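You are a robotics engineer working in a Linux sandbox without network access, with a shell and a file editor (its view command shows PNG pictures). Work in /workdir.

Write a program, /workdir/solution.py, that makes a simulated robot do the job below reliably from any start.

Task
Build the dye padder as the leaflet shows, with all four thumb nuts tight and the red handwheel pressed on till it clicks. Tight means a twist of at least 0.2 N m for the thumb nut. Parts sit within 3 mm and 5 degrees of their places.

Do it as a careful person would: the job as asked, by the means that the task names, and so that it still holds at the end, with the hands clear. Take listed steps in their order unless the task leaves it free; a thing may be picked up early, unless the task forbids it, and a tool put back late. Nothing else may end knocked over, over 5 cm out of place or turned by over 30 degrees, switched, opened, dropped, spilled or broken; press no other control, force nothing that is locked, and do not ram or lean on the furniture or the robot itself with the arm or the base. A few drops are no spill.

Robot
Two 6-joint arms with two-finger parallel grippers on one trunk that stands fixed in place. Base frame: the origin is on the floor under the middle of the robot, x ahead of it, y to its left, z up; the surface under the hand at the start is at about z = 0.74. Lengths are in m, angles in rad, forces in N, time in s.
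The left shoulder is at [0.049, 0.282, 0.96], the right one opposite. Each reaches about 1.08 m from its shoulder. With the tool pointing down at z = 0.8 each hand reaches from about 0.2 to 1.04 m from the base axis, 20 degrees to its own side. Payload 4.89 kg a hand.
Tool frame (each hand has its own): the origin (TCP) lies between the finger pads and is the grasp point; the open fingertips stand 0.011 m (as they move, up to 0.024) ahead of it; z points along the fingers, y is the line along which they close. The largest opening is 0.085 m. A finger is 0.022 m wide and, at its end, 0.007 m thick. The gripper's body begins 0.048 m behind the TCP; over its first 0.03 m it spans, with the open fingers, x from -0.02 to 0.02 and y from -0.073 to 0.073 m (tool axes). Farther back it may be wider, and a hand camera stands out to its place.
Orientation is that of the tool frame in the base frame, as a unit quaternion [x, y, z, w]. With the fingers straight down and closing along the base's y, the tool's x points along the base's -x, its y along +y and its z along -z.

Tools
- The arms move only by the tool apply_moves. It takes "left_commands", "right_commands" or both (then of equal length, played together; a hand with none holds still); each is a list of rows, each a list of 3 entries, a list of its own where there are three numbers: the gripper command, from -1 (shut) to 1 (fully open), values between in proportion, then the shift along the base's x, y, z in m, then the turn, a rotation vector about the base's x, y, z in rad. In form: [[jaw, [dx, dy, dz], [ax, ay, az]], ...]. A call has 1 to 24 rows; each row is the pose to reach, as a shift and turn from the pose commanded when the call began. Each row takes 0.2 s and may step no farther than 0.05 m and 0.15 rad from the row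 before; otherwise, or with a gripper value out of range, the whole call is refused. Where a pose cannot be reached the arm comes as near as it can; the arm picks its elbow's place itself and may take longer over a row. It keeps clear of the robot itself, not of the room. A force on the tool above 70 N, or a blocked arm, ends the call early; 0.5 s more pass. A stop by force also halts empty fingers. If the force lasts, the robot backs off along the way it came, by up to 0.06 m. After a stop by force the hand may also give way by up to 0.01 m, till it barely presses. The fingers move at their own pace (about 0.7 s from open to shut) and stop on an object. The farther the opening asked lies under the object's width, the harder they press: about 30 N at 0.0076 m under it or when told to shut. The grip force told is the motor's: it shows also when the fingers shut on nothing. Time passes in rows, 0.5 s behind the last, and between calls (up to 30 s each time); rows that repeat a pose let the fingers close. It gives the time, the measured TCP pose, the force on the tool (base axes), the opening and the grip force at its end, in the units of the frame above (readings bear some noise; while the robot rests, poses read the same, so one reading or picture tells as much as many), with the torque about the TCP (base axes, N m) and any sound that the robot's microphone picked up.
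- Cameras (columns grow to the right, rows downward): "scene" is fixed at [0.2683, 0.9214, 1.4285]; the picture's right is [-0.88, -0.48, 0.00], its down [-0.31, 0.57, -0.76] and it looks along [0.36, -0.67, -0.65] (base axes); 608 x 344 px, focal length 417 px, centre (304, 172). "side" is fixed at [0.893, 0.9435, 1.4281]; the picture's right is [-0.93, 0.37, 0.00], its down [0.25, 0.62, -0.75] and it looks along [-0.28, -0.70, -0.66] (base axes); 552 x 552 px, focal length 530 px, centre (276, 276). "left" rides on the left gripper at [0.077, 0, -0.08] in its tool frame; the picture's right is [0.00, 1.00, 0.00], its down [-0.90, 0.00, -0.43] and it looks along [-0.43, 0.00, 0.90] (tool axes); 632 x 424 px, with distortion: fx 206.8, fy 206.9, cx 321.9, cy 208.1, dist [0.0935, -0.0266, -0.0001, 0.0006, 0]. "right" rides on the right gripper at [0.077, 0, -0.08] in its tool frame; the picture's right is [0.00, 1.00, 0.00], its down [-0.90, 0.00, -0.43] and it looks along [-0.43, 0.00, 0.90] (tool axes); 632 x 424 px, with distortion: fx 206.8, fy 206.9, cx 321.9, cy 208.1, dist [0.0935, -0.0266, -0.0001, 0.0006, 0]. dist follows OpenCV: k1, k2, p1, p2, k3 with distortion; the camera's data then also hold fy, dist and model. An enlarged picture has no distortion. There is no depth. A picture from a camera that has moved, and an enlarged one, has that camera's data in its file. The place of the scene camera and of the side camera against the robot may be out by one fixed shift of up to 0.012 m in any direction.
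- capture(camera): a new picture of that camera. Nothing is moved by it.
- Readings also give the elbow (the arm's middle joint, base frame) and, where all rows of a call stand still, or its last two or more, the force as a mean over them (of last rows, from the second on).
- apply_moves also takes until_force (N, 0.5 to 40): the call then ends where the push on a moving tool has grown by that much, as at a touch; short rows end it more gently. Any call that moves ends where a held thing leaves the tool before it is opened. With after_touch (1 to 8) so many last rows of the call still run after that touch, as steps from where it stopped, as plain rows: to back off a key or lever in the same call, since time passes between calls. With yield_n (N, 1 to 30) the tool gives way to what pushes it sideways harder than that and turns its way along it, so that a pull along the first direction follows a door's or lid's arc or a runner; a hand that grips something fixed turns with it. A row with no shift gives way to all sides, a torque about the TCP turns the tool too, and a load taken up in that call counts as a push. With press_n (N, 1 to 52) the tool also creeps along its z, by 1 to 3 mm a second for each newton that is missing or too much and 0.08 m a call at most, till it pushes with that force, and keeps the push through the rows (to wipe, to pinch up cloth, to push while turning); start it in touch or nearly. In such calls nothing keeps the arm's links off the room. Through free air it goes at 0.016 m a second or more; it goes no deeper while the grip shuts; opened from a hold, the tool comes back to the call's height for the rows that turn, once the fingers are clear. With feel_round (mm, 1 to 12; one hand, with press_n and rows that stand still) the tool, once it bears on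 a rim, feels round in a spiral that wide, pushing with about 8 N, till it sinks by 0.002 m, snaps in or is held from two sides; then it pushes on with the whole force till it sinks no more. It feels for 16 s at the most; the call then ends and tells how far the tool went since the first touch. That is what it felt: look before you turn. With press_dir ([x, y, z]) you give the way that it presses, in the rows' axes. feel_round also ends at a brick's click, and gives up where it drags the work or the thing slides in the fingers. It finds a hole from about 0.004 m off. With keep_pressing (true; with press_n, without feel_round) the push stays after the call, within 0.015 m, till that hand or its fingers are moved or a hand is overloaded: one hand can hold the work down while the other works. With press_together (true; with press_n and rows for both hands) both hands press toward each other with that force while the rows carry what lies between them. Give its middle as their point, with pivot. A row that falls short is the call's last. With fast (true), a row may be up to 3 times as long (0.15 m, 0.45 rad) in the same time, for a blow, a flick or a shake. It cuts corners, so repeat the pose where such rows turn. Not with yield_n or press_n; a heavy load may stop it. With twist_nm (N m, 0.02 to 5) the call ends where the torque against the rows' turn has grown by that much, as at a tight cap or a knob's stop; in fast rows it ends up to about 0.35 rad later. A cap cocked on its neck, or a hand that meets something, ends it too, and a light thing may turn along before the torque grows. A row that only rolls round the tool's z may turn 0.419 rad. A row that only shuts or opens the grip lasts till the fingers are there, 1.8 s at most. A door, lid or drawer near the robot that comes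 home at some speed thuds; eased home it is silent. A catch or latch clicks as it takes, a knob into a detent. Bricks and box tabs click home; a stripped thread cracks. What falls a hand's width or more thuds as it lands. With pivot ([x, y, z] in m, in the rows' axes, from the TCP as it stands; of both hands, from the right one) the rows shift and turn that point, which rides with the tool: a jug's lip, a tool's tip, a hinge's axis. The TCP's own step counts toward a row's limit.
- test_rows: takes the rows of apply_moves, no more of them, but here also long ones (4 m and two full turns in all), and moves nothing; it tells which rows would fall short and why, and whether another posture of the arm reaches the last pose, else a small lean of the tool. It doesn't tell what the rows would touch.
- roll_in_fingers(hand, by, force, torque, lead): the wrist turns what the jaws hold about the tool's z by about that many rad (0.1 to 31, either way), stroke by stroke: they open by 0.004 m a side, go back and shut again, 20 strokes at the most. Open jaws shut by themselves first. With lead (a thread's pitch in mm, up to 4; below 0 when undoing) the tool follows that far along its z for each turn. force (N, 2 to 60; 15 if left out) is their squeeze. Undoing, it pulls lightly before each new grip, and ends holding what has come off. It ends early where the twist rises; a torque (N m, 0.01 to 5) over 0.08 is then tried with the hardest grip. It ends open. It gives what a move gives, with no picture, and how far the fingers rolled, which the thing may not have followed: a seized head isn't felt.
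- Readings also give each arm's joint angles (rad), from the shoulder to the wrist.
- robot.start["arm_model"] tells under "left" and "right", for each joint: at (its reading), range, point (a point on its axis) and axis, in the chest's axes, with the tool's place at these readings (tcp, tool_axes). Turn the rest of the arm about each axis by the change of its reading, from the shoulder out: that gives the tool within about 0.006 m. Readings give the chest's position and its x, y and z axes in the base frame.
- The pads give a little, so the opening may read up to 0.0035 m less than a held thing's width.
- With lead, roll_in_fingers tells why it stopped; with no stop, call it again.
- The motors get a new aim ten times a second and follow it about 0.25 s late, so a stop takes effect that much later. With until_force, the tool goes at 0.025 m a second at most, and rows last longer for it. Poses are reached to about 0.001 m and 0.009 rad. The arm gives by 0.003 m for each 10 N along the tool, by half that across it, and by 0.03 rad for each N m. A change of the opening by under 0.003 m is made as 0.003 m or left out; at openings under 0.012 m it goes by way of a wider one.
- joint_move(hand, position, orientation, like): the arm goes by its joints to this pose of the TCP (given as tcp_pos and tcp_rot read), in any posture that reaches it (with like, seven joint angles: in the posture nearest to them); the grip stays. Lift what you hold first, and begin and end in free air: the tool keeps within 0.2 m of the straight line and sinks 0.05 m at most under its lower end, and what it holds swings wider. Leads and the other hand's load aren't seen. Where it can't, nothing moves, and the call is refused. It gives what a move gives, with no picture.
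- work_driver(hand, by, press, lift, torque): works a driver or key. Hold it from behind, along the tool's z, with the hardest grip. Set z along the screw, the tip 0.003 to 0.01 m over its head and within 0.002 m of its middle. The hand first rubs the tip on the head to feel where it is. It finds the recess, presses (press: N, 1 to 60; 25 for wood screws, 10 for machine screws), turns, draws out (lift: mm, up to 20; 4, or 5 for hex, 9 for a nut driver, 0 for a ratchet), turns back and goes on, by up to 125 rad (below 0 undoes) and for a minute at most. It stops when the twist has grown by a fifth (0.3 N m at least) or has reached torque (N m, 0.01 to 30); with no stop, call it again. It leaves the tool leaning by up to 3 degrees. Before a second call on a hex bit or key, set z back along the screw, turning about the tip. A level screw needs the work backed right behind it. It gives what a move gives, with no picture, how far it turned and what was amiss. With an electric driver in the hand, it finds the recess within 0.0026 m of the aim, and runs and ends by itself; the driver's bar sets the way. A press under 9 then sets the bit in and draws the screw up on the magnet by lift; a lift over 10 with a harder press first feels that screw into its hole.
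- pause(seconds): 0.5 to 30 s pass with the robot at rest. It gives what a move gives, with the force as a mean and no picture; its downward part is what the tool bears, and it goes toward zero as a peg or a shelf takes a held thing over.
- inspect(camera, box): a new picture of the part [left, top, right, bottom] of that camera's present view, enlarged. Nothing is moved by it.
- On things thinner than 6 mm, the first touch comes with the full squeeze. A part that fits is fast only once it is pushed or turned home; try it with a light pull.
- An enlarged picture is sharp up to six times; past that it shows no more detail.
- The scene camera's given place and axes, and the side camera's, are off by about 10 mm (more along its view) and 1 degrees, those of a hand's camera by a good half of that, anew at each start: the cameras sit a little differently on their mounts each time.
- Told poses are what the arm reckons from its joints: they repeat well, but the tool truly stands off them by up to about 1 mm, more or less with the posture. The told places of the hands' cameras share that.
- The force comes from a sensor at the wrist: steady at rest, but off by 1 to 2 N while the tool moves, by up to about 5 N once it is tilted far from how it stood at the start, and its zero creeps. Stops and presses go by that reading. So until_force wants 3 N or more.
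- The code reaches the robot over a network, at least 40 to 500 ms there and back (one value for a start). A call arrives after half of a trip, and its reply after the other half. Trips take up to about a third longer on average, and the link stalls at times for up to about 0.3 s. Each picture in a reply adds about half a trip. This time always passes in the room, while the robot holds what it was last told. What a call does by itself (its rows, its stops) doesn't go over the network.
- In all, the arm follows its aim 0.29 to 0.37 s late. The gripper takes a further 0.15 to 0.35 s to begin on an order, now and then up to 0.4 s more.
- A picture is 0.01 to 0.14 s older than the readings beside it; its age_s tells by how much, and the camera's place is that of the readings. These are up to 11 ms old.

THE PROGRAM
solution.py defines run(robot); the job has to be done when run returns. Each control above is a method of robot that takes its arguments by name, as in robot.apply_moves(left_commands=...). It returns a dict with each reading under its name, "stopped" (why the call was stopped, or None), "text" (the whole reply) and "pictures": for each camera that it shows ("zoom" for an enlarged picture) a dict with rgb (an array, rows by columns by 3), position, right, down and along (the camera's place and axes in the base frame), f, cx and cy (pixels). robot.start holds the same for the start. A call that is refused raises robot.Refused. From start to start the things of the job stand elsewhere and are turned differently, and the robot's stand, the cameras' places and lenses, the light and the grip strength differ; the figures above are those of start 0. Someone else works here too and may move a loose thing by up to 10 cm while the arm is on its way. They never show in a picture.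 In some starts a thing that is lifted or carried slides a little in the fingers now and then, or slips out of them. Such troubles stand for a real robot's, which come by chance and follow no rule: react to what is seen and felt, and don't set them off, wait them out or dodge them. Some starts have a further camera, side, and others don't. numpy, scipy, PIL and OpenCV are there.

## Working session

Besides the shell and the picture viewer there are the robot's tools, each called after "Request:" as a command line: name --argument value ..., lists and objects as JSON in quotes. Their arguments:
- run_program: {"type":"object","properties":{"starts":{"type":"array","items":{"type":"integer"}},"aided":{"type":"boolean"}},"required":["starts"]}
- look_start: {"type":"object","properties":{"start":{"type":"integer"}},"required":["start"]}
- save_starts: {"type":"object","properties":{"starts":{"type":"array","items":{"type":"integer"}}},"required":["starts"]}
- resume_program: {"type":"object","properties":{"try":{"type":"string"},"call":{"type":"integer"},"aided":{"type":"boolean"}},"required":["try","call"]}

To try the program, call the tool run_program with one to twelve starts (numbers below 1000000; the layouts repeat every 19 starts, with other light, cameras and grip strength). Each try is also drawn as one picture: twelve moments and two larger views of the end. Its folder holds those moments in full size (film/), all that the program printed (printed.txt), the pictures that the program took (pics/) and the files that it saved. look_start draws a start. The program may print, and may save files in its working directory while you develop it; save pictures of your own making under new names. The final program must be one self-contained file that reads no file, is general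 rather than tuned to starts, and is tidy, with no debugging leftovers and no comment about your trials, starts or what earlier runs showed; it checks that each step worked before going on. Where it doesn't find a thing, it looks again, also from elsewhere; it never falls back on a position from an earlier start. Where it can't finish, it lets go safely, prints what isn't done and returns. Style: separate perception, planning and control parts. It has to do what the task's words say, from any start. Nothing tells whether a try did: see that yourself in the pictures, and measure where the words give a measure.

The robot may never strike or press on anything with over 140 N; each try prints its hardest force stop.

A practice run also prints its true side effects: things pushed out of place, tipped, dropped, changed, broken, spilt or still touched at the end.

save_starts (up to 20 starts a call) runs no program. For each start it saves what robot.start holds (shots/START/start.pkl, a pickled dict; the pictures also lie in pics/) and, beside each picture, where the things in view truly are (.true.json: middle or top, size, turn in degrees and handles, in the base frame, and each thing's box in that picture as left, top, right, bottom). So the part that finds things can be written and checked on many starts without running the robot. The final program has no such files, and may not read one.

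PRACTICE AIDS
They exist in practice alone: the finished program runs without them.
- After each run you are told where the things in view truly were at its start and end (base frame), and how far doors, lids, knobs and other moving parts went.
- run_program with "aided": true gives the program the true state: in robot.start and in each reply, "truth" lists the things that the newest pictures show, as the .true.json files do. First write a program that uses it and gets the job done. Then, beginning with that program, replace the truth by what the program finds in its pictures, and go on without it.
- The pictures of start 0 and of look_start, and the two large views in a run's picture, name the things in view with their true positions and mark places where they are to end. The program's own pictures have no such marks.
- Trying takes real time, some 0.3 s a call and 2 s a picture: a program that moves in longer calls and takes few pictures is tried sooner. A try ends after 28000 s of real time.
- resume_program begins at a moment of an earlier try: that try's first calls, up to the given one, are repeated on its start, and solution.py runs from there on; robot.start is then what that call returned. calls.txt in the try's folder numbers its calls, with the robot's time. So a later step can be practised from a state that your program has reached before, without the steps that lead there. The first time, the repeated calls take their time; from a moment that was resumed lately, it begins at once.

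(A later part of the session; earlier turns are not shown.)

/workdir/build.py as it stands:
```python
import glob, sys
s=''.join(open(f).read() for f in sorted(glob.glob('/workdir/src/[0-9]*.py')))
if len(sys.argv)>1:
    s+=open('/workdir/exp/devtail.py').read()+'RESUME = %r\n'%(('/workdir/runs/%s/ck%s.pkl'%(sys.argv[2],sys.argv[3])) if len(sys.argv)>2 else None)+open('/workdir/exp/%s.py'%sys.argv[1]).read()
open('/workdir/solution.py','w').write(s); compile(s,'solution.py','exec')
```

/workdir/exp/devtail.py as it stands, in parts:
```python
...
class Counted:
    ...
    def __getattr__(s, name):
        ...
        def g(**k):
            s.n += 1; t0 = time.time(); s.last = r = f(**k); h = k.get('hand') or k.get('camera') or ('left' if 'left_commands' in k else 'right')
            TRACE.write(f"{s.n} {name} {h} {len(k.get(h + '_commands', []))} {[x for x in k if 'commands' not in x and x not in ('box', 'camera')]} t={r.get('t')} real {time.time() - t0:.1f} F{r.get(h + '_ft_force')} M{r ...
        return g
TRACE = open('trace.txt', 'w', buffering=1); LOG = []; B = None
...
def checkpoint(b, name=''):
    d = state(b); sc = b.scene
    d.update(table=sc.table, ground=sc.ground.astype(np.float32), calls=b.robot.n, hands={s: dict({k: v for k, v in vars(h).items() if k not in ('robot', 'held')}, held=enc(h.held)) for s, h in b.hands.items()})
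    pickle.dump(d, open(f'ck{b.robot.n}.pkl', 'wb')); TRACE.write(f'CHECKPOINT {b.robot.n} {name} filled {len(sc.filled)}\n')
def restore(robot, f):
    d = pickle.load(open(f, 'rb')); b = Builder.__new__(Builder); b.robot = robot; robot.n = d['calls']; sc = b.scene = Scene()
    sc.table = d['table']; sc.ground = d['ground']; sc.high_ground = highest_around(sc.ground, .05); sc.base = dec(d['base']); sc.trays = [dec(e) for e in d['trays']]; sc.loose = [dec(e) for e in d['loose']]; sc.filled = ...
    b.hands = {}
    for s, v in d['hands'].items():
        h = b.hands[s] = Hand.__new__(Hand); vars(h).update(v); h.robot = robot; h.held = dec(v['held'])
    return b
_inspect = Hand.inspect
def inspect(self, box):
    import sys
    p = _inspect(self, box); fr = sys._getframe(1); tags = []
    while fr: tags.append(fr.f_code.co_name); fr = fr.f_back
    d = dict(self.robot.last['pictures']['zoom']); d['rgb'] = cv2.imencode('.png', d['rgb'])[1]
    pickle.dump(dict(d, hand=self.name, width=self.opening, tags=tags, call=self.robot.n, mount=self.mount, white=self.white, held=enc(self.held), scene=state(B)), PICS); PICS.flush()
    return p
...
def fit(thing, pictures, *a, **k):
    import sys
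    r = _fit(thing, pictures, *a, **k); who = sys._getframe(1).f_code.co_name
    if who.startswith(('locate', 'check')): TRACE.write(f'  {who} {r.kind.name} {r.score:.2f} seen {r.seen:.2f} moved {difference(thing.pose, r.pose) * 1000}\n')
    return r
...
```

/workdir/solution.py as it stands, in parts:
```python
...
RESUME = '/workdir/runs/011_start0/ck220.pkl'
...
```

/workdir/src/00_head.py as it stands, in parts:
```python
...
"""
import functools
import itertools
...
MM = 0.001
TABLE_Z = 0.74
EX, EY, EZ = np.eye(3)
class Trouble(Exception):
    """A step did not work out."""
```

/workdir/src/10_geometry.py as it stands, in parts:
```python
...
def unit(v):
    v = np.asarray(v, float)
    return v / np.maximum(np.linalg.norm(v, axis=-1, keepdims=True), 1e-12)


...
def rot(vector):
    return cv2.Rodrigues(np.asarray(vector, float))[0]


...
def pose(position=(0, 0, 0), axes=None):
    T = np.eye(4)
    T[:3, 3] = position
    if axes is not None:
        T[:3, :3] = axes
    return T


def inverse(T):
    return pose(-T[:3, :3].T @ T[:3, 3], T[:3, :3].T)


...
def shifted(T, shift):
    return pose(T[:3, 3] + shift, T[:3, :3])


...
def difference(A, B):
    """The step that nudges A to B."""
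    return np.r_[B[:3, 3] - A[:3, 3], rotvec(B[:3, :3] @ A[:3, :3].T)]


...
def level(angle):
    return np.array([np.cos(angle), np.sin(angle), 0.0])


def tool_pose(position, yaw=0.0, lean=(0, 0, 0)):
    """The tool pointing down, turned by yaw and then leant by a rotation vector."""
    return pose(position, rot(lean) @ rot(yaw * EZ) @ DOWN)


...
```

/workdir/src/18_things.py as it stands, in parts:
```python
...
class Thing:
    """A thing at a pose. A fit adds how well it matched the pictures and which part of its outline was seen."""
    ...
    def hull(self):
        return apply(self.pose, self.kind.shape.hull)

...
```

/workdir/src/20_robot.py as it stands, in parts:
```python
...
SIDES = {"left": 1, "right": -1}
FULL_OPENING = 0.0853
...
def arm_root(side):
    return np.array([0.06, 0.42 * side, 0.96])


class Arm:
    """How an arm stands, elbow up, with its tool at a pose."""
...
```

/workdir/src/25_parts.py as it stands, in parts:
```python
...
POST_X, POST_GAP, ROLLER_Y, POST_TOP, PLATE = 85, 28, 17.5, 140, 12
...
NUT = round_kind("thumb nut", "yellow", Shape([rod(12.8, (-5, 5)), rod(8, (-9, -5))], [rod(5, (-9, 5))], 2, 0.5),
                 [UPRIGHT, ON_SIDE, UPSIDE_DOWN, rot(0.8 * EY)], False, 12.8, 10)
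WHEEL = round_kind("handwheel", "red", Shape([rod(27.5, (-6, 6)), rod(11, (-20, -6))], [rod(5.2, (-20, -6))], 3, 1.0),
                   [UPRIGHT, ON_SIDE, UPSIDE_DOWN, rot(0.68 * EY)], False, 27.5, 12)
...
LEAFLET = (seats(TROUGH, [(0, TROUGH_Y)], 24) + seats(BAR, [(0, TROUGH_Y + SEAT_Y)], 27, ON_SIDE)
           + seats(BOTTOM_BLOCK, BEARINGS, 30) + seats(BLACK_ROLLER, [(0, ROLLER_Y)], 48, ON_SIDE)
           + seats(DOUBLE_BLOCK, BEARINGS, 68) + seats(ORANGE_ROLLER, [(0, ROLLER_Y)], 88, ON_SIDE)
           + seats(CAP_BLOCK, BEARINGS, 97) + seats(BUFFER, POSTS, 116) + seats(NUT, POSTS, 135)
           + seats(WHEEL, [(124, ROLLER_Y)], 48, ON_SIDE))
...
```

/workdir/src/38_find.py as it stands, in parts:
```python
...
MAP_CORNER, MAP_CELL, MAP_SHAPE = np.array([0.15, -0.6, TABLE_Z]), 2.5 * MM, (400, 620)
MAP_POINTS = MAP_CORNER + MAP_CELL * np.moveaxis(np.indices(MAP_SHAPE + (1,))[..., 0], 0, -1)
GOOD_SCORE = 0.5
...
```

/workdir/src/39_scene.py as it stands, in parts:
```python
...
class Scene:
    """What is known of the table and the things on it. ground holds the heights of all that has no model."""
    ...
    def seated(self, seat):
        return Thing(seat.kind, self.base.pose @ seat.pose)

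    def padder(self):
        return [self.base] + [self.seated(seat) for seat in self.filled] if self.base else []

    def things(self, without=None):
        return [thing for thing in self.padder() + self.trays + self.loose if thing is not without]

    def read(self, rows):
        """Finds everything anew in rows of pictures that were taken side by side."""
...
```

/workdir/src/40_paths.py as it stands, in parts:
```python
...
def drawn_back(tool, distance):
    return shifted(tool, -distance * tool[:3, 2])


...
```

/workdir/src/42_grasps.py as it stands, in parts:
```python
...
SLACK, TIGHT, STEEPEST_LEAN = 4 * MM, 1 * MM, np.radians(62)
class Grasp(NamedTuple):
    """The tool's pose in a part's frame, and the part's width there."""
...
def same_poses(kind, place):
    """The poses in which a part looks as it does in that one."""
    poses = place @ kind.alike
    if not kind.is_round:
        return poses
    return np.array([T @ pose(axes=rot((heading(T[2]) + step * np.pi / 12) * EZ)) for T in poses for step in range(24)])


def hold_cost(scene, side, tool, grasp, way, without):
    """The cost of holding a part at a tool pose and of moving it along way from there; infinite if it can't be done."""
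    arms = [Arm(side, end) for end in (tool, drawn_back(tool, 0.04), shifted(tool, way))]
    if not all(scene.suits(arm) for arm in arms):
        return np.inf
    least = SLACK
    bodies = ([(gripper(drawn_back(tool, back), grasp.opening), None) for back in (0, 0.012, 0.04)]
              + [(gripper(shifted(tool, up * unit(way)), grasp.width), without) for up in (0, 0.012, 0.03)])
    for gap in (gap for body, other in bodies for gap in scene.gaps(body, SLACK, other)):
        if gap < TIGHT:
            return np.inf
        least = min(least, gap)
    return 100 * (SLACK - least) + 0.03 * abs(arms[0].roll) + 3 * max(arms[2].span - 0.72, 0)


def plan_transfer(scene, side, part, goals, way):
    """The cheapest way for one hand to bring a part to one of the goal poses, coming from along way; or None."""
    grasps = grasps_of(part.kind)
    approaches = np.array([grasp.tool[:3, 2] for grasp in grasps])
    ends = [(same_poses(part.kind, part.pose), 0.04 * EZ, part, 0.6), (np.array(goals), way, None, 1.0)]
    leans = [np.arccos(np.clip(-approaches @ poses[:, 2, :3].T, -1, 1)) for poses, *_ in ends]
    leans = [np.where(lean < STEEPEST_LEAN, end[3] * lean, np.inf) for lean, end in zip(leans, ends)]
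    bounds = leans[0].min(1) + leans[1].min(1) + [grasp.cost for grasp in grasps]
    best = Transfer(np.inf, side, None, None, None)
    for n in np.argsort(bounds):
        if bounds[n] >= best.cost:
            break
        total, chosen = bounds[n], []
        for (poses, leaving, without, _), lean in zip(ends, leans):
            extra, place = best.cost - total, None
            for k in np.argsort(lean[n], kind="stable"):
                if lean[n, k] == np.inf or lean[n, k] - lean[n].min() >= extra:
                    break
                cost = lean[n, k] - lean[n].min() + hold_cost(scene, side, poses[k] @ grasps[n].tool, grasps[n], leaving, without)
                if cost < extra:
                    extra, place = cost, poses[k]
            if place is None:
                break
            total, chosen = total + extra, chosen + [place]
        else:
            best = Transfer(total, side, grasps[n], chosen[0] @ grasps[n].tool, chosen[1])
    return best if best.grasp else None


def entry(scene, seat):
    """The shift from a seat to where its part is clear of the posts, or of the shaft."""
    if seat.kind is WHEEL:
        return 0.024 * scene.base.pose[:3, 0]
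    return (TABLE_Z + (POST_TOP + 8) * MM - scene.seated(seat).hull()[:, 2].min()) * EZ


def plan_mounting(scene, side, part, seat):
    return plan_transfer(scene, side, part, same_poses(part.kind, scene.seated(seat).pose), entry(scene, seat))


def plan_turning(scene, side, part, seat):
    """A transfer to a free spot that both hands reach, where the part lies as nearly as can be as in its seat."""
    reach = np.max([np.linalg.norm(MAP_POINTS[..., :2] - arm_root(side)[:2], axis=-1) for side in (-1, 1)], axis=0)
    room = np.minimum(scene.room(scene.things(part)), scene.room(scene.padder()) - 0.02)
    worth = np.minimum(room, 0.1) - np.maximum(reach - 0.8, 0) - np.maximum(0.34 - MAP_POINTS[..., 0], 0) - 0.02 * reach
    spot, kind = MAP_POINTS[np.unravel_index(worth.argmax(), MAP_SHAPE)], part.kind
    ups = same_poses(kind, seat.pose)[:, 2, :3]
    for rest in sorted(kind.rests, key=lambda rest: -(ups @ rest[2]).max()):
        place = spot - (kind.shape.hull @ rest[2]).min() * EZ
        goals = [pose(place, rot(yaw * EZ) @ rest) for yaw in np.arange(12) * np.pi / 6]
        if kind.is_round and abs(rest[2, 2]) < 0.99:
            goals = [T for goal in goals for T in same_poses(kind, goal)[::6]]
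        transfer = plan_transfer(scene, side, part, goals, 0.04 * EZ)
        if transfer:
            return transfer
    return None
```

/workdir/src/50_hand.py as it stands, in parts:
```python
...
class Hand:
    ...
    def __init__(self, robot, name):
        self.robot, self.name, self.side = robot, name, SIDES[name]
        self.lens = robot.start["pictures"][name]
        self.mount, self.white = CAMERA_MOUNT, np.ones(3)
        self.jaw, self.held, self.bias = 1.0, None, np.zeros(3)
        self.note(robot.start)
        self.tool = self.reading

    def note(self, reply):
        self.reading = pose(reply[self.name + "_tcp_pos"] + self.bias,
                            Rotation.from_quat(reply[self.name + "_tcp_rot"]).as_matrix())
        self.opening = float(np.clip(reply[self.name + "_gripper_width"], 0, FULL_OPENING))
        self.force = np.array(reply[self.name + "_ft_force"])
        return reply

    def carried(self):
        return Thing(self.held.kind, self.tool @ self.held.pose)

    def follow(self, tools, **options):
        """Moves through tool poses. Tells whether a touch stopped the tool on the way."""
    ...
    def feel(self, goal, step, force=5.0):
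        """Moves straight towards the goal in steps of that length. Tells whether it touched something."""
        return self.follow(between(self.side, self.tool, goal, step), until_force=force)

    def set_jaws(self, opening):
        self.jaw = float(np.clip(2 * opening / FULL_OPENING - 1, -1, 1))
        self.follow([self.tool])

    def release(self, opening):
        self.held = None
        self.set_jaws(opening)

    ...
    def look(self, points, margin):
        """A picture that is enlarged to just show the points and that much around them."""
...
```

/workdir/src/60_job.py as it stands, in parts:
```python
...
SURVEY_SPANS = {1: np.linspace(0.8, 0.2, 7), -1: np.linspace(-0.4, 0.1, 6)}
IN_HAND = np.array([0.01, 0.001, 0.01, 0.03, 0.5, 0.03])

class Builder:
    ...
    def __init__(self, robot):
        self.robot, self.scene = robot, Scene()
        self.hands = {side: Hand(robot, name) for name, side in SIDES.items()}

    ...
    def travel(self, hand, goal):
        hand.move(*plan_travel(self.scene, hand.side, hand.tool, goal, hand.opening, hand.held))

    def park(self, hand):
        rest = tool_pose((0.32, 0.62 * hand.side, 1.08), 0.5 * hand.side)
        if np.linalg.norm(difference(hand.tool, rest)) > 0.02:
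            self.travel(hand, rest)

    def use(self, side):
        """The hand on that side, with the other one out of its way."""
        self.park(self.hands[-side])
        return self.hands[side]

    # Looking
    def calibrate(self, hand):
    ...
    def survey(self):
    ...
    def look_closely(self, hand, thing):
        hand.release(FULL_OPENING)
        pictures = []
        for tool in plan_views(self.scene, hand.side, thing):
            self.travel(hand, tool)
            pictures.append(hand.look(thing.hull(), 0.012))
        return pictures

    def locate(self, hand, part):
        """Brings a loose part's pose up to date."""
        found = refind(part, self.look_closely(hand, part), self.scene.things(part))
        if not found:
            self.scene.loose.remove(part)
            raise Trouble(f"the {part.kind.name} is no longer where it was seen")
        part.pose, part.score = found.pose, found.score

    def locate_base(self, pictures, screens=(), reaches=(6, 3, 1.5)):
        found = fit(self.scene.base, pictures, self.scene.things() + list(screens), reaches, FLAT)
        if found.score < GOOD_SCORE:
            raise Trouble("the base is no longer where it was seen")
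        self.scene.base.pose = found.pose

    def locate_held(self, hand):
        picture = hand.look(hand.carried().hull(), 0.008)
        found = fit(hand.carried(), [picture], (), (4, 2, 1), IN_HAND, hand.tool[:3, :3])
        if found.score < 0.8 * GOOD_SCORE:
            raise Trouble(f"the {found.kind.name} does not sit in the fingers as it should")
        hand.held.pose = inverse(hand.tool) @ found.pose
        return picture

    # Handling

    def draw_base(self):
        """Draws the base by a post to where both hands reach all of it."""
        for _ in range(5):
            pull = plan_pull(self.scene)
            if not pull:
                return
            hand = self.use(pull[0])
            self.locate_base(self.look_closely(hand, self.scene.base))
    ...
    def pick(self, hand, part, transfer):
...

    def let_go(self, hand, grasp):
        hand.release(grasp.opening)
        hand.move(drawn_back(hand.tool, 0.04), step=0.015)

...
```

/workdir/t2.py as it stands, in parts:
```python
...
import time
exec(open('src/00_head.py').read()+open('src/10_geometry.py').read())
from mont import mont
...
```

Request:
resume_program --try "011_start0" --call 220

```text
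start 0: the program ran to its end; ended at 378 s after 13 calls; force stops 0; side effects: padder saddle1 is still touched; picture: runs/012_start0/film.png
truly, at the start (base frame, m): padder base middle [0.585, 0.237, 0.81], turned 58.0 degrees; dye trough middle [0.829, 0.609, 0.759], turned 177.0 degrees; dip bar middle [0.746, 0.461, 0.754], turned 90.0 degrees; bottom bearing block middle [0.791, 0.095, 0.75], turned -91.0 degrees; bottom bearing block middle [0.666, -0.198, 0.766], turned -144.0 degrees; double bearing block middle [0.755, -0.04, 0.768], turned -113.0 degrees; double bearing block middle [0.768, -0.089, 0.768], turned -90.0 degrees; cap bearing block middle [0.768, -0.139, 0.757], turned -90.0 degrees; cap bearing block middle [0.768, -0.189, 0.757], turned -90.0 degrees; black roller middle [0.638, 0.54, 0.77], turned -180.0 degrees; orange roller middle [0.571, 0.55, 0.77], turned -180.0 degrees; spring buffer middle [0.723, 0.061, 0.758], turned 73.0 degrees; spring buffer middle [0.558, 0.06, 0.758], turned 127.0 degrees; spring buffer middle [0.627, 0.049, 0.758], turned -85.0 degrees; spring buffer middle [0.78, 0.009, 0.758], turned -158.0 degrees; thumb nut middle [0.552, -0.036, 0.755], turned 74.0 degrees
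truly, at the end (base frame, m): padder base middle [0.43, 0.195, 0.81], turned 2.0 degrees; dye trough middle [0.43, 0.189, 0.764], turned 2.0 degrees; dip bar middle [0.431, 0.159, 0.768], turned 92.0 degrees; bottom bearing block middle [0.791, 0.095, 0.75], turned -91.0 degrees; bottom bearing block middle [0.344, 0.209, 0.77], turned 2.0 degrees; double bearing block middle [0.755, -0.04, 0.768], turned -113.0 degrees; double bearing block middle [0.768, -0.089, 0.768], turned -90.0 degrees; cap bearing block middle [0.768, -0.139, 0.757], turned -90.0 degrees; cap bearing block middle [0.768, -0.189, 0.757], turned -90.0 degrees; black roller middle [0.638, 0.54, 0.77], turned -180.0 degrees; orange roller middle [0.571, 0.55, 0.77], turned -180.0 degrees; spring buffer middle [0.723, 0.061, 0.758], turned 73.0 degrees; spring buffer middle [0.558, 0.06, 0.758], turned 127.0 degrees; spring buffer middle [0.627, 0.049, 0.758], turned -85.0 degrees; spring buffer middle [0.78, 0.009, 0.758], turned -158.0 degrees; thumb nut middle [0.552, -0.036, 0.755], turned 74.0 degrees
rest z 110.0 [0.5, -0.1, -0.3] [-0.01, 0.09, -0.01] 0.0201 29.4
   held [-0.  -0.1 -0.1  7.8 -3.4  0.4] off [  0.2  -0.4 110.4   3.1  -9.   -3. ]
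False z 90.4 [-0.1, 0.1, 0.9] [-0.05, -0.01, 0.02] 0.0201 29.4
   held [ 0.  -0.1 -0.1  6.1  1.2  0.7] off [ -0.   -0.1  90.2   2.3 -15.1  -3.2]
False z 70.2 [0.1, 0.2, 0.8] [-0.07, 0.03, 0.02] 0.0201 30.2
   held [ 0.2 -0.1 -0.3 -3.7  4.9 -0.8] off [  0.5  -0.   70.4  -2.8 -12.   -2.4]
False z 50.4 [0.1, 0.7, 0.8] [-0.13, 0.02, 0.02] 0.0201 29.7
   held [-0.1  0.1  0.4  2.9 -6.2 -0.3] off [  0.   -0.1  50.1   3.3 -14.1  -2. ]
False z 30.1 [-0.3, 0.3, 0.6] [-0.04, -0.02, 0.03] 0.0201 29.8
   held [ 0.1  0.1 -0.2 -7.7  0.9 -2.9] off [ 0.2 -0.4 30.1  2.2 -6.8  0.4]
False z 10.1 [0.1, 0.1, 0.3] [-0.04, 0.01, 0.03] 0.0201 29.5
   held [-0.   0.1 -0.2 -4.8 15.4  0.5] off [ -0.   -0.1  10.2 -13.1  -2.6   0.3]
False z -2.0 [-0.7, -1.0, 4.3] [0.04, 0.01, 0.04] 0.0201 29.7
calls 233 real 48
```

```bash
cd /workdir; cut -c1-90 runs/012_start0/trace.txt | grep real
```

```text
221 pause right 0 ['seconds'] t=358.7 real 2.4 F[0.5, -0.1, -0.3] M[-0.01, 0.09, -0.01] w0
222 inspect right 0 [] t=None real 1.3 FNone MNone wNone 
223 apply_moves right 11 ['until_force'] t=362.1 real 6.1 F[-0.1, 0.1, 0.9] M[-0.05, -0.01
224 inspect right 0 [] t=None real 1.6 FNone MNone wNone 
225 apply_moves right 11 ['until_force'] t=365.4 real 6.4 F[0.1, 0.2, 0.8] M[-0.07, 0.03, 
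226 inspect right 0 [] t=None real 1.4 FNone MNone wNone 
227 apply_moves right 11 ['until_force'] t=368.8 real 6.5 F[0.1, 0.7, 0.8] M[-0.13, 0.02, 
228 inspect right 0 [] t=None real 1.3 FNone MNone wNone 
229 apply_moves right 11 ['until_force'] t=372.1 real 5.9 F[-0.3, 0.3, 0.6] M[-0.04, -0.02
230 inspect right 0 [] t=None real 1.3 FNone MNone wNone 
231 apply_moves right 11 ['until_force'] t=375.5 real 6.9 F[0.1, 0.1, 0.3] M[-0.04, 0.01, 
232 inspect right 0 [] t=None real 1.3 FNone MNone wNone 
233 apply_moves right 7 ['until_force'] t=378.0 real 5.2 F[-0.7, -1.0, 4.3] M[0.04, 0.01, 
```

```bash
cd /workdir; python - <<'E'
def sub(f,a,b,c=1):
    s=open(f).read(); assert s.count(a)>=1,(f,a); open(f,'w').write(s.replace(a,b) if c==0 else s.replace(a,b,c))
f='src/42_grasps.py'
sub(f,'def plan_transfer(scene, side, part, goals, way):','def plan_transfer(scene, side, part, goals, way, steepest=STEEPEST_LEAN):')
sub(f,'''    leans = [np.where(lean < STEEPEST_LEAN, end[3] * lean, np.inf) for lean, end in zip(leans, ends)]
''','''    leans = [np.where(leans[0] < STEEPEST_LEAN, 0.6 * leans[0], np.inf), np.where(leans[1] < steepest, leans[1], np.inf)]
''')
sub(f,'0.04 * EZ, part, 0.6), (np.array(goals), way, None, 1.0)]','0.04 * EZ, part), (np.array(goals), way, None)]')
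sub(f,'for (poses, leaving, without, _), lean','for (poses, leaving, without), lean')
s=open(f).read(); a=s.index('def entry(')
s=s[:a]+'''def entry(scene, seat):
    """The shift from a seat to where its part is clear of the posts, or of the shaft."""
    if seat.kind is WHEEL:
        return 0.024 * scene.base.pose[:3, 0]
    return (TABLE_Z + (POST_TOP + 6) * MM - scene.seated(seat).hull()[:, 2].min()) * EZ


def plan_mounting(scene, side, part, seat):
    """A transfer of a part to its seat. A nut is held square, so that the wrist can turn it."""
    goals = same_poses(part.kind, scene.seated(seat).pose)
    return plan_transfer(scene, side, part, goals, entry(scene, seat), 0.05 if part.kind is NUT else STEEPEST_LEAN)


def resting_places(scene, part, seat):
    """Poses for a part on a free spot that both hands reach, for each way it can lie; those most like its seat first."""
    reach = np.max([np.linalg.norm(MAP_POINTS[..., :2] - arm_root(side)[:2], axis=-1) for side in (-1, 1)], axis=0)
    room = np.minimum(scene.room(scene.things(part)), scene.room(scene.padder()) - 0.02)
    worth = np.minimum(room, 0.1) - np.maximum(reach - 0.8, 0) - np.maximum(0.34 - MAP_POINTS[..., 0], 0) - 0.02 * reach
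    spot, kind = MAP_POINTS[np.unravel_index(worth.argmax(), MAP_SHAPE)], part.kind
    ups = same_poses(kind, seat.pose)[:, 2, :3]
    for rest in sorted(kind.rests, key=lambda rest: -(ups @ rest[2]).max()):
        place = spot - (kind.shape.hull @ rest[2]).min() * EZ
        yaws = [0] if kind.is_round and abs(rest[2, 2]) > 0.99 else np.arange(12) * np.pi / 6
        yield [T for yaw in yaws for T in same_poses(kind, pose(place, rot(yaw * EZ) @ rest))[::2 if kind.is_round else 1]]


def plan_turning(scene, side, part, seat):
    """A transfer to a free spot, where the part lies as nearly as can be as it will in its seat; or None."""
    transfers = (plan_transfer(scene, side, part, goals, 0.04 * EZ) for goals in resting_places(scene, part, seat))
    return next((transfer for transfer in transfers if transfer), None)


def plan_laying_down(scene, side, held, width, seat):
    """A pose on a free spot for a part that is in the hand already; or None."""
    grasp = Grasp(inverse(held.pose), width, 0)
    for goals in resting_places(scene, held, seat):
        for goal in sorted(goals, key=lambda goal: (goal @ grasp.tool)[2, 2]):
            if hold_cost(scene, side, goal @ grasp.tool, grasp, 0.04 * EZ, None) < np.inf:
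                return goal
    return None
'''
open(f,'w').write(s)

f='src/50_hand.py'
sub(f,'''        self.jaw, self.held, self.bias = 1.0, None, np.zeros(3)
''','''        self.jaw, self.held, self.bias, self.heard = 1.0, None, np.zeros(3), ""
''')
sub(f,'''        return reply

''','''        self.heard += reply["text"]
        return reply

''')
sub(f,'''        self.jaw = float(np.clip(2 * opening / FULL_OPENING - 1, -1, 1))
        self.follow([self.tool])
''','''        jaw = float(np.clip(2 * opening / FULL_OPENING - 1, -1, 1))
        if jaw != self.jaw:
            self.jaw = jaw
            self.follow([self.tool])
''')
sub(f,'''    def inspect(self, box):''','''    def screw(self, turn, torque):
        """Turns what lies between the jaws onto its thread. Returns the reply's text; the jaws end open."""
        self.held = None
        reply = self.note(self.robot.roll_in_fingers(hand=self.name, by=turn, force=15, torque=torque, lead=1.25))
        self.tool, self.jaw = self.reading, 2 * self.opening / FULL_OPENING - 1
        return reply["text"]

    def inspect(self, box):''')

f='src/60_job.py'
s=open(f).read()
a=s.index('    def locate_held'); b=s.index('    # Handling')
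s=s[:a]+'''    def locate_held(self, hand):
        """Brings the pose of the part in the fingers up to date; it may have slid or turned there."""
        part, axes = hand.carried(), hand.tool[:3, :3]
        picture = hand.look(part.hull(), 0.008)
        found = fit(part, [picture], (), (4, 2, 1), IN_HAND, axes)
        if found.score < 0.7:
            picture = hand.look(part.hull(), 0.025)
            moves = [pose((x, 0, z), rot(turn * EY))
                     for x, z, turn in itertools.product((-0.006, 0, 0.006), (0, 0.008), (-0.3, 0, 0.3))]
            found = max((fit(Thing(part.kind, hand.tool @ move @ hand.held.pose), [picture], (), (6, 3, 1.5, 1), IN_HAND, axes)
                         for move in moves), key=lambda thing: thing.score)
        if found.score < GOOD_SCORE:
            raise Trouble(f"the {found.kind.name} does not sit in the fingers as it should")
        hand.held.pose = inverse(hand.tool) @ found.pose
        return picture

'''+s[b:]
a=s.index('    def let_go')
s=s[:a]+'''    def let_go(self, hand):
        hand.release(max(hand.opening + 2 * SLACK, 0.014))
        hand.move(drawn_back(hand.tool, 0.04), step=0.02)

    def set_down(self, hand, goal):
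        """Lays the part in the hand on the table, and returns it."""
        self.travel(hand, shifted(goal, 0.04 * EZ) @ inverse(hand.held.pose))
        with contextlib.suppress(Trouble):
            self.locate_held(hand)
        tool = goal @ inverse(hand.held.pose)
        hand.move(shifted(tool, 0.04 * EZ))
        hand.feel(shifted(tool, 6 * MM * EZ), 4 * MM) or hand.feel(shifted(tool, -2 * MM * EZ), 1.5 * MM, 4)
        part = Thing(hand.held.kind, goal)
        self.let_go(hand)
        self.scene.loose.append(part)
        return part

    def align(self, hand, goal, way):
        """Holds the part at the start of its way in; goal is in the base's frame. Returns the tool's pose at the end."""
        for _ in range(3):
            pictures = [hand.look(self.scene.base.hull(), 0.012), self.locate_held(hand)]
            self.locate_base(pictures, [hand.carried()])
            tool = self.scene.base.pose @ goal @ inverse(hand.held.pose)
            step = difference(hand.tool, shifted(tool, way))
            if hold_cost(self.scene, hand.side, tool, Grasp(None, hand.opening, 0), way, None, 0) == np.inf:
                raise Trouble(f"the {hand.held.kind.name} has slid too far in the fingers")
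            if np.linalg.norm(np.cross(step[:3], unit(way))) < 3 * MM and np.linalg.norm(step[3:]) < 0.06:
                break
            hand.move(shifted(tool, way + 6 * MM * unit(way)))
        hand.move(shifted(tool, way))
        return tool

    def slide(self, hand, tool, way, home):
        """Slides the part in along way, feeling round where it catches. Tells whether it came within home of the end."""
        out, length = unit(way), np.linalg.norm(way)
        sideways = np.c_[self.scene.base.pose[:3, 1], np.cross(out, self.scene.base.pose[:3, 1])]
        for offset in SEARCH:
            line = shifted(tool, sideways @ offset)
            left = (hand.tool - tool)[:3, 3] @ out
            if offset.any():
                hand.move(shifted(line, (left + 3 * MM) * out))
            for end, step in ((length - 0.011, 1.5 * MM), (home + 0.007, 4.5 * MM), (home - 3 * MM, 1.5 * MM)):
                if end < left and hand.feel(shifted(line, end * out), step, 7):
                    break
            left = (hand.tool - tool)[:3, 3] @ out
            print(f"{hand.held.kind.name}: left {left / MM:.1f} force {hand.force}")
            if left < home:
                return True
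        return False

    def insert(self, hand, seat, goal):
        goal, way = inverse(self.scene.base.pose) @ goal, entry(self.scene, seat)
        self.travel(hand, shifted(self.scene.base.pose @ goal, way + 0.01 * unit(way)) @ inverse(hand.held.pose))
        tool = self.align(hand, goal, way)
        if not self.slide(hand, tool, way, {NUT: 0.015, WHEEL: 0.008}.get(seat.kind, 0.0015)):
            hand.feel(shifted(hand.tool, way + tool[:3, 3] - hand.tool[:3, 3]), 4 * MM, 25)
            raise Trouble(f"the {seat.kind.name} does not go home")
        return tool

    def fetch(self, seat):
        """Picks up a part for the seat in a grasp that suits it, after laying it otherwise if need be."""
        parts = [part for part in self.scene.loose if part.kind is seat.kind]
        if not parts:
            raise Trouble(f"no {seat.kind.name} is to be seen")
        part = max(parts, key=lambda part: part.score)
        for _ in range(4):
            side = min(SIDES.values(), key=lambda side: Arm(side, tool_pose(part.position)).span - 0.15 * (side == self.side))
            hand = self.use(side)
            self.locate(hand, part)
            transfer = plan_mounting(self.scene, side, part, seat)
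            if transfer:
                self.pick(hand, part, transfer)
                return hand, transfer.goal
            transfer = plan_turning(self.scene, side, part, seat)
            if not transfer:
                break
            self.pick(hand, part, transfer)
            part = self.set_down(hand, transfer.goal)
        raise Trouble(f"the {seat.kind.name} can't be gripped")

    def tighten(self, hand, tool):
        for _ in range(5):
            text = hand.screw(31, 0.3)
            print("roll: left %.1f" % ((hand.tool - tool)[2, 3] / MM), [line for line in text.split("\\n") if not line.startswith(("left_", "right_", "chest"))])
            if hand.tool[2, 3] - tool[2, 3] < 1.5 * MM:
                return

    def press(self, hand, tool):
        for force in (12, 20, 30):
            hand.heard = ""
            hand.feel(shifted(tool, -0.012 * self.scene.base.pose[:3, 0]), 0.7 * MM, force)
            print("press", force, (hand.tool - tool)[:3, 3] / MM, hand.force, [line for line in hand.heard.split("\\n") if "click" in line or "sound" in line])
            if "click" in hand.heard:
                return

    def mount(self, seat):
        hand, goal = self.fetch(seat)
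        tool = self.insert(hand, seat, goal)
        if seat.kind is NUT:
            self.tighten(hand, tool)
        if seat.kind is WHEEL:
            self.press(hand, tool)
        self.let_go(hand)
        self.scene.filled.append(seat)
        self.look_closely(hand, self.scene.seated(seat))

    def empty_hands(self):
        for hand in self.hands.values():
            if hand.held:
                goal = plan_laying_down(self.scene, hand.side, hand.held, hand.opening, LEAFLET[len(self.scene.filled)])
                if goal is None:
                    raise Trouble(f"there is no place to lay the {hand.held.kind.name} down")
                self.set_down(hand, goal)

    def prepare(self):
        for side in SIDES.values():
            self.calibrate(self.use(side))
'''
s=s.replace('''        self.robot, self.scene = robot, Scene()
''','''        self.robot, self.scene, self.side = robot, Scene(), 1
''').replace('''        self.park(self.hands[-side])
''','''        self.park(self.hands[-side])
        self.side = side
''').replace('''IN_HAND = ''','''SEARCH = MM * np.array([(0, 0), (0, 0)] + [radius * level(turn * np.pi / 3)[:2] for radius in (1.2, 2.4) for turn in (0, 3, 1, 4, 2, 5)])
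IN_HAND = ''')
open(f,'w').write(s)
sub('src/42_grasps.py','def hold_cost(scene, side, tool, grasp, way, without):','def hold_cost(scene, side, tool, grasp, way, without, tight=TIGHT):')
sub('src/42_grasps.py','if gap < TIGHT:','if gap < tight:')
sub('src/00_head.py','import functools','import contextlib\nimport functools')
sub('exp/devtail.py',"b.hands = {}\n","b.hands = {}; b.side = -1\n")
sub('exp/devtail.py',"if k not in ('robot', 'held')}","if k not in ('robot', 'held', 'heard')}")
sub('exp/devtail.py',"h.robot = robot;","h.robot = robot; h.heard = '';")
sub('exp/devtail.py',"{(r.get('stopped') or '')[:70]}","{(r.get('stopped') or '')[:70]} {[l for l in r['text'].split(chr(10)) if 'sound' in l or 'hear' in l]}")
E
cat > exp/m1.py <<'E'
def main(b):
    if not RESUME: b.prepare()
    for attempt in range(4):
        try:
            if attempt or not RESUME:
                b.empty_hands(); b.survey(); checkpoint(b, 'surveyed'); b.draw_base(); checkpoint(b, 'drawn')
            while len(b.scene.filled) < len(LEAFLET):
                b.mount(LEAFLET[len(b.scene.filled)]); checkpoint(b)
            break
        except Trouble as e:
            print('TROUBLE', b.robot.n, e); TRACE.write(traceback.format_exc()); checkpoint(b, 'trouble')
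    for h in b.hands.values(): b.park(h)
_print = print
def print(*a):
    TRACE.write(' '.join(map(str, a)) + '\n')
    if not ('left' in str(a[0]) and 'force' in str(a[0])) and not str(a[0]).startswith('roll'): _print(*a)
E
python build.py m1; timeout 300 python t14.py 12 17
```

```text
12 base [0.71 0.29] -1-> [0.45 0.26] -168 -1-> [0.46 0.15] -103  cost 0.03 0.2s
 tro:M+1/0/0/w3/c0.7 dip:M+1/0/0/w12/c1.1 bot:M+1/0/0/w20/c0.8 bot:T+1/0/0/w80/c0.7 bot:M-1/60/30/w80/c2.0 bla:M+1/1/0/w40/c0.6 dou:M-1/0/0/w20/c0.7 dou:M+1/0/0/w20/c0.7 ora:M+1/0/0/w40/c0.5 cap:M-1/0/0/w80/c0.7 cap:M-1/0/0/w80/c0.7 spr:M-1/0/0/w18/c0.7 spr:M-1/1/0/w18/c0.7(2s) spr:M+1/44/45/w18/c2.9(3s) spr:M+1/44/45/w18/c2.8(4s) thu:M+1/3/0/w26/c1.0 thu:M-1/3/0/w26/c1.0 thu:M+1/1/0/w26/c1.0 thu:M+1/1/0/w26/c1.0 han:M-1/58/30/w55/c1.7
17 base [0.64 0.17] -1-> [0.56 0.07] -121  cost 0.00 0.1s
 tro:M+1/5/0/w3/c0.6 dip:M+1/0/0/w12/c1.1 bot:M-1/0/0/w20/c1.1(3s) bot:M-1/30/30/w20/c2.1(3s) bla:M+1/0/0/w40/c0.6 dou:M-1/0/0/w20/c0.6 dou:M-1/0/0/w20/c0.7 ora:M+1/0/0/w40/c0.5 cap:M-1/1/0/w80/c0.7 cap:M-1/1/0/w80/c0.7 spr:M-1/46/45/w18/c2.7(4s) spr:M-1/0/0/w18/c0.7(2s) spr:M-1/1/0/w18/c0.7 spr:M-1/1/0/w18/c0.7(3s) thu:M-1/50/0/w26/c1.8 thu:M-1/2/0/w26/c0.9 thu:M-1/2/0/w26/c1.0 thu:T-1/13/15/w26/c1.9 thu:M-1/0/0/w26/c0.9 han:M-1/58/30/w55/c1.6
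```

```bash
cd /workdir; ls; ls src exp runs; wc -l src/*.py; cat exp/m1.py; cat exp/devtail.py
```

```text
build.py
cal006.pkl
cal007.pkl
cal008.pkl
cal009.pkl
dev.py
exp
heights.pkl
lib.py
mont.py
old
pics
runs
sets.pkl
shots
solution.py
src
start0
t10.py
t11.py
t12.py
t13.py
t14.py
t15.py
t2.py
t3.py
t7.py
t8.py
t9.py
v
exp:
devtail.py
e1.py
e1run.py
e2run.py
e3.py
m1.py
m2.py

runs:
002_start0
003_start0
004_start0
005_start0
005_start2
005_start3
006_start0
006_start10
006_start2
006_start3
006_start8
006_start9
007_start0
007_start2
007_start7
008_start0
008_start1
008_start2
008_start3
008_start4
008_start5
008_start6
008_start7
008_start8
008_start9
009_start10
009_start11
009_start12
009_start13
009_start14
009_start15
009_start16
009_start17
009_start18
011_start0
012_start0

src:
00_head.py
10_geometry.py
15_shapes.py
18_things.py
20_robot.py
25_parts.py
30_pictures.py
35_fit.py
38_find.py
39_scene.py
40_paths.py
42_grasps.py
44_drag.py
50_hand.py
60_job.py
   25 src/00_head.py
   88 src/10_geometry.py
  108 src/15_shapes.py
   54 src/18_things.py
   59 src/20_robot.py
   85 src/25_parts.py
  104 src/30_pictures.py
   94 src/35_fit.py
  268 src/38_find.py
   81 src/39_scene.py
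   68 src/40_paths.py
  146 src/42_grasps.py
   71 src/44_drag.py
   95 src/50_hand.py
  263 src/60_job.py
 1609 total
def main(b):
    if not RESUME: b.prepare()
    for attempt in range(4):
        try:
            if attempt or not RESUME:
                b.empty_hands(); b.survey(); checkpoint(b, 'surveyed'); b.draw_base(); checkpoint(b, 'drawn')
            while len(b.scene.filled) < len(LEAFLET):
                b.mount(LEAFLET[len(b.scene.filled)]); checkpoint(b)
            break
        except Trouble as e:
            print('TROUBLE', b.robot.n, e); TRACE.write(traceback.format_exc()); checkpoint(b, 'trouble')
    for h in b.hands.values(): b.park(h)
_print = print
def print(*a):
    TRACE.write(' '.join(map(str, a)) + '\n')
    if not ('left' in str(a[0]) and 'force' in str(a[0])) and not str(a[0]).startswith('roll'): _print(*a)


# ---- development hooks ----
import pickle, time, traceback, os
np.set_printoptions(precision=1, suppress=True, linewidth=200)
KINDS = {k.name: k for k in PARTS + [BASE, TRAY, PEG_TRAY, SADDLE_TRAY]}
enc = lambda t: t and (t.kind.name, t.pose.copy(), t.score)
def dec(e):
    if not e: return None
    t = Thing(KINDS[e[0]], e[1]); t.score = e[2]; return t
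class Counted:
    def __init__(s, robot): s.r, s.n, s.start, s.Refused, s.last = robot, 0, robot.start, robot.Refused, robot.start
    def __getattr__(s, name):
        f = getattr(s.r, name)
        def g(**k):
            s.n += 1; t0 = time.time(); s.last = r = f(**k); h = k.get('hand') or k.get('camera') or ('left' if 'left_commands' in k else 'right')
            TRACE.write(f"{s.n} {name} {h} {len(k.get(h + '_commands', []))} {[x for x in k if 'commands' not in x and x not in ('box', 'camera')]} t={r.get('t')} real {time.time() - t0:.1f} F{r.get(h + '_ft_force')} M{r.get(h + '_moment')} w{r.get(h + '_gripper_width')} {(r.get('stopped') or '')[:70]} {[l for l in r['text'].split(chr(10)) if 'sound' in l or 'hear' in l]}\n"); return r
        return g
TRACE = open('trace.txt', 'w', buffering=1); LOG = []; B = None
def state(b):
    sc = b.scene
    return dict(base=enc(sc.base), trays=[enc(t) for t in sc.trays], loose=[enc(t) for t in sc.loose], n=len(sc.filled))
def checkpoint(b, name=''):
    d = state(b); sc = b.scene
    d.update(table=sc.table, ground=sc.ground.astype(np.float32), calls=b.robot.n, hands={s: dict({k: v for k, v in vars(h).items() if k not in ('robot', 'held', 'heard')}, held=enc(h.held)) for s, h in b.hands.items()})
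    pickle.dump(d, open(f'ck{b.robot.n}.pkl', 'wb')); TRACE.write(f'CHECKPOINT {b.robot.n} {name} filled {len(sc.filled)}\n')
def restore(robot, f):
    d = pickle.load(open(f, 'rb')); b = Builder.__new__(Builder); b.robot = robot; robot.n = d['calls']; sc = b.scene = Scene()
    sc.table = d['table']; sc.ground = d['ground']; sc.high_ground = highest_around(sc.ground, .05); sc.base = dec(d['base']); sc.trays = [dec(e) for e in d['trays']]; sc.loose = [dec(e) for e in d['loose']]; sc.filled = LEAFLET[:d['n']]
    b.hands = {}; b.side = -1
    for s, v in d['hands'].items():
        h = b.hands[s] = Hand.__new__(Hand); vars(h).update(v); h.robot = robot; h.heard = ''; h.held = dec(v['held'])
    return b
_inspect = Hand.inspect
def inspect(self, box):
    import sys
    p = _inspect(self, box); fr = sys._getframe(1); tags = []
    while fr: tags.append(fr.f_code.co_name); fr = fr.f_back
    d = dict(self.robot.last['pictures']['zoom']); d['rgb'] = cv2.imencode('.png', d['rgb'])[1]
    pickle.dump(dict(d, hand=self.name, width=self.opening, tags=tags, call=self.robot.n, mount=self.mount, white=self.white, held=enc(self.held), scene=state(B)), PICS); PICS.flush()
    return p
Hand.inspect = inspect; PICS = open('pics.pkl', 'wb')
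_fit = fit
def fit(thing, pictures, *a, **k):
    import sys
    r = _fit(thing, pictures, *a, **k); who = sys._getframe(1).f_code.co_name
    if who.startswith(('locate', 'check')): TRACE.write(f'  {who} {r.kind.name} {r.score:.2f} seen {r.seen:.2f} moved {difference(thing.pose, r.pose) * 1000}\n')
    return r
def run(robot):
    global B
    robot = Counted(robot); t0 = time.time()
    B = restore(robot, RESUME) if RESUME else Builder(robot)
    try: main(B)
    except Exception as e: print('FAILED at call', robot.n, repr(e)); TRACE.write(traceback.format_exc()); checkpoint(B, 'failed')
    print('calls', robot.n, 'real %.0f' % (time.time() - t0))
```

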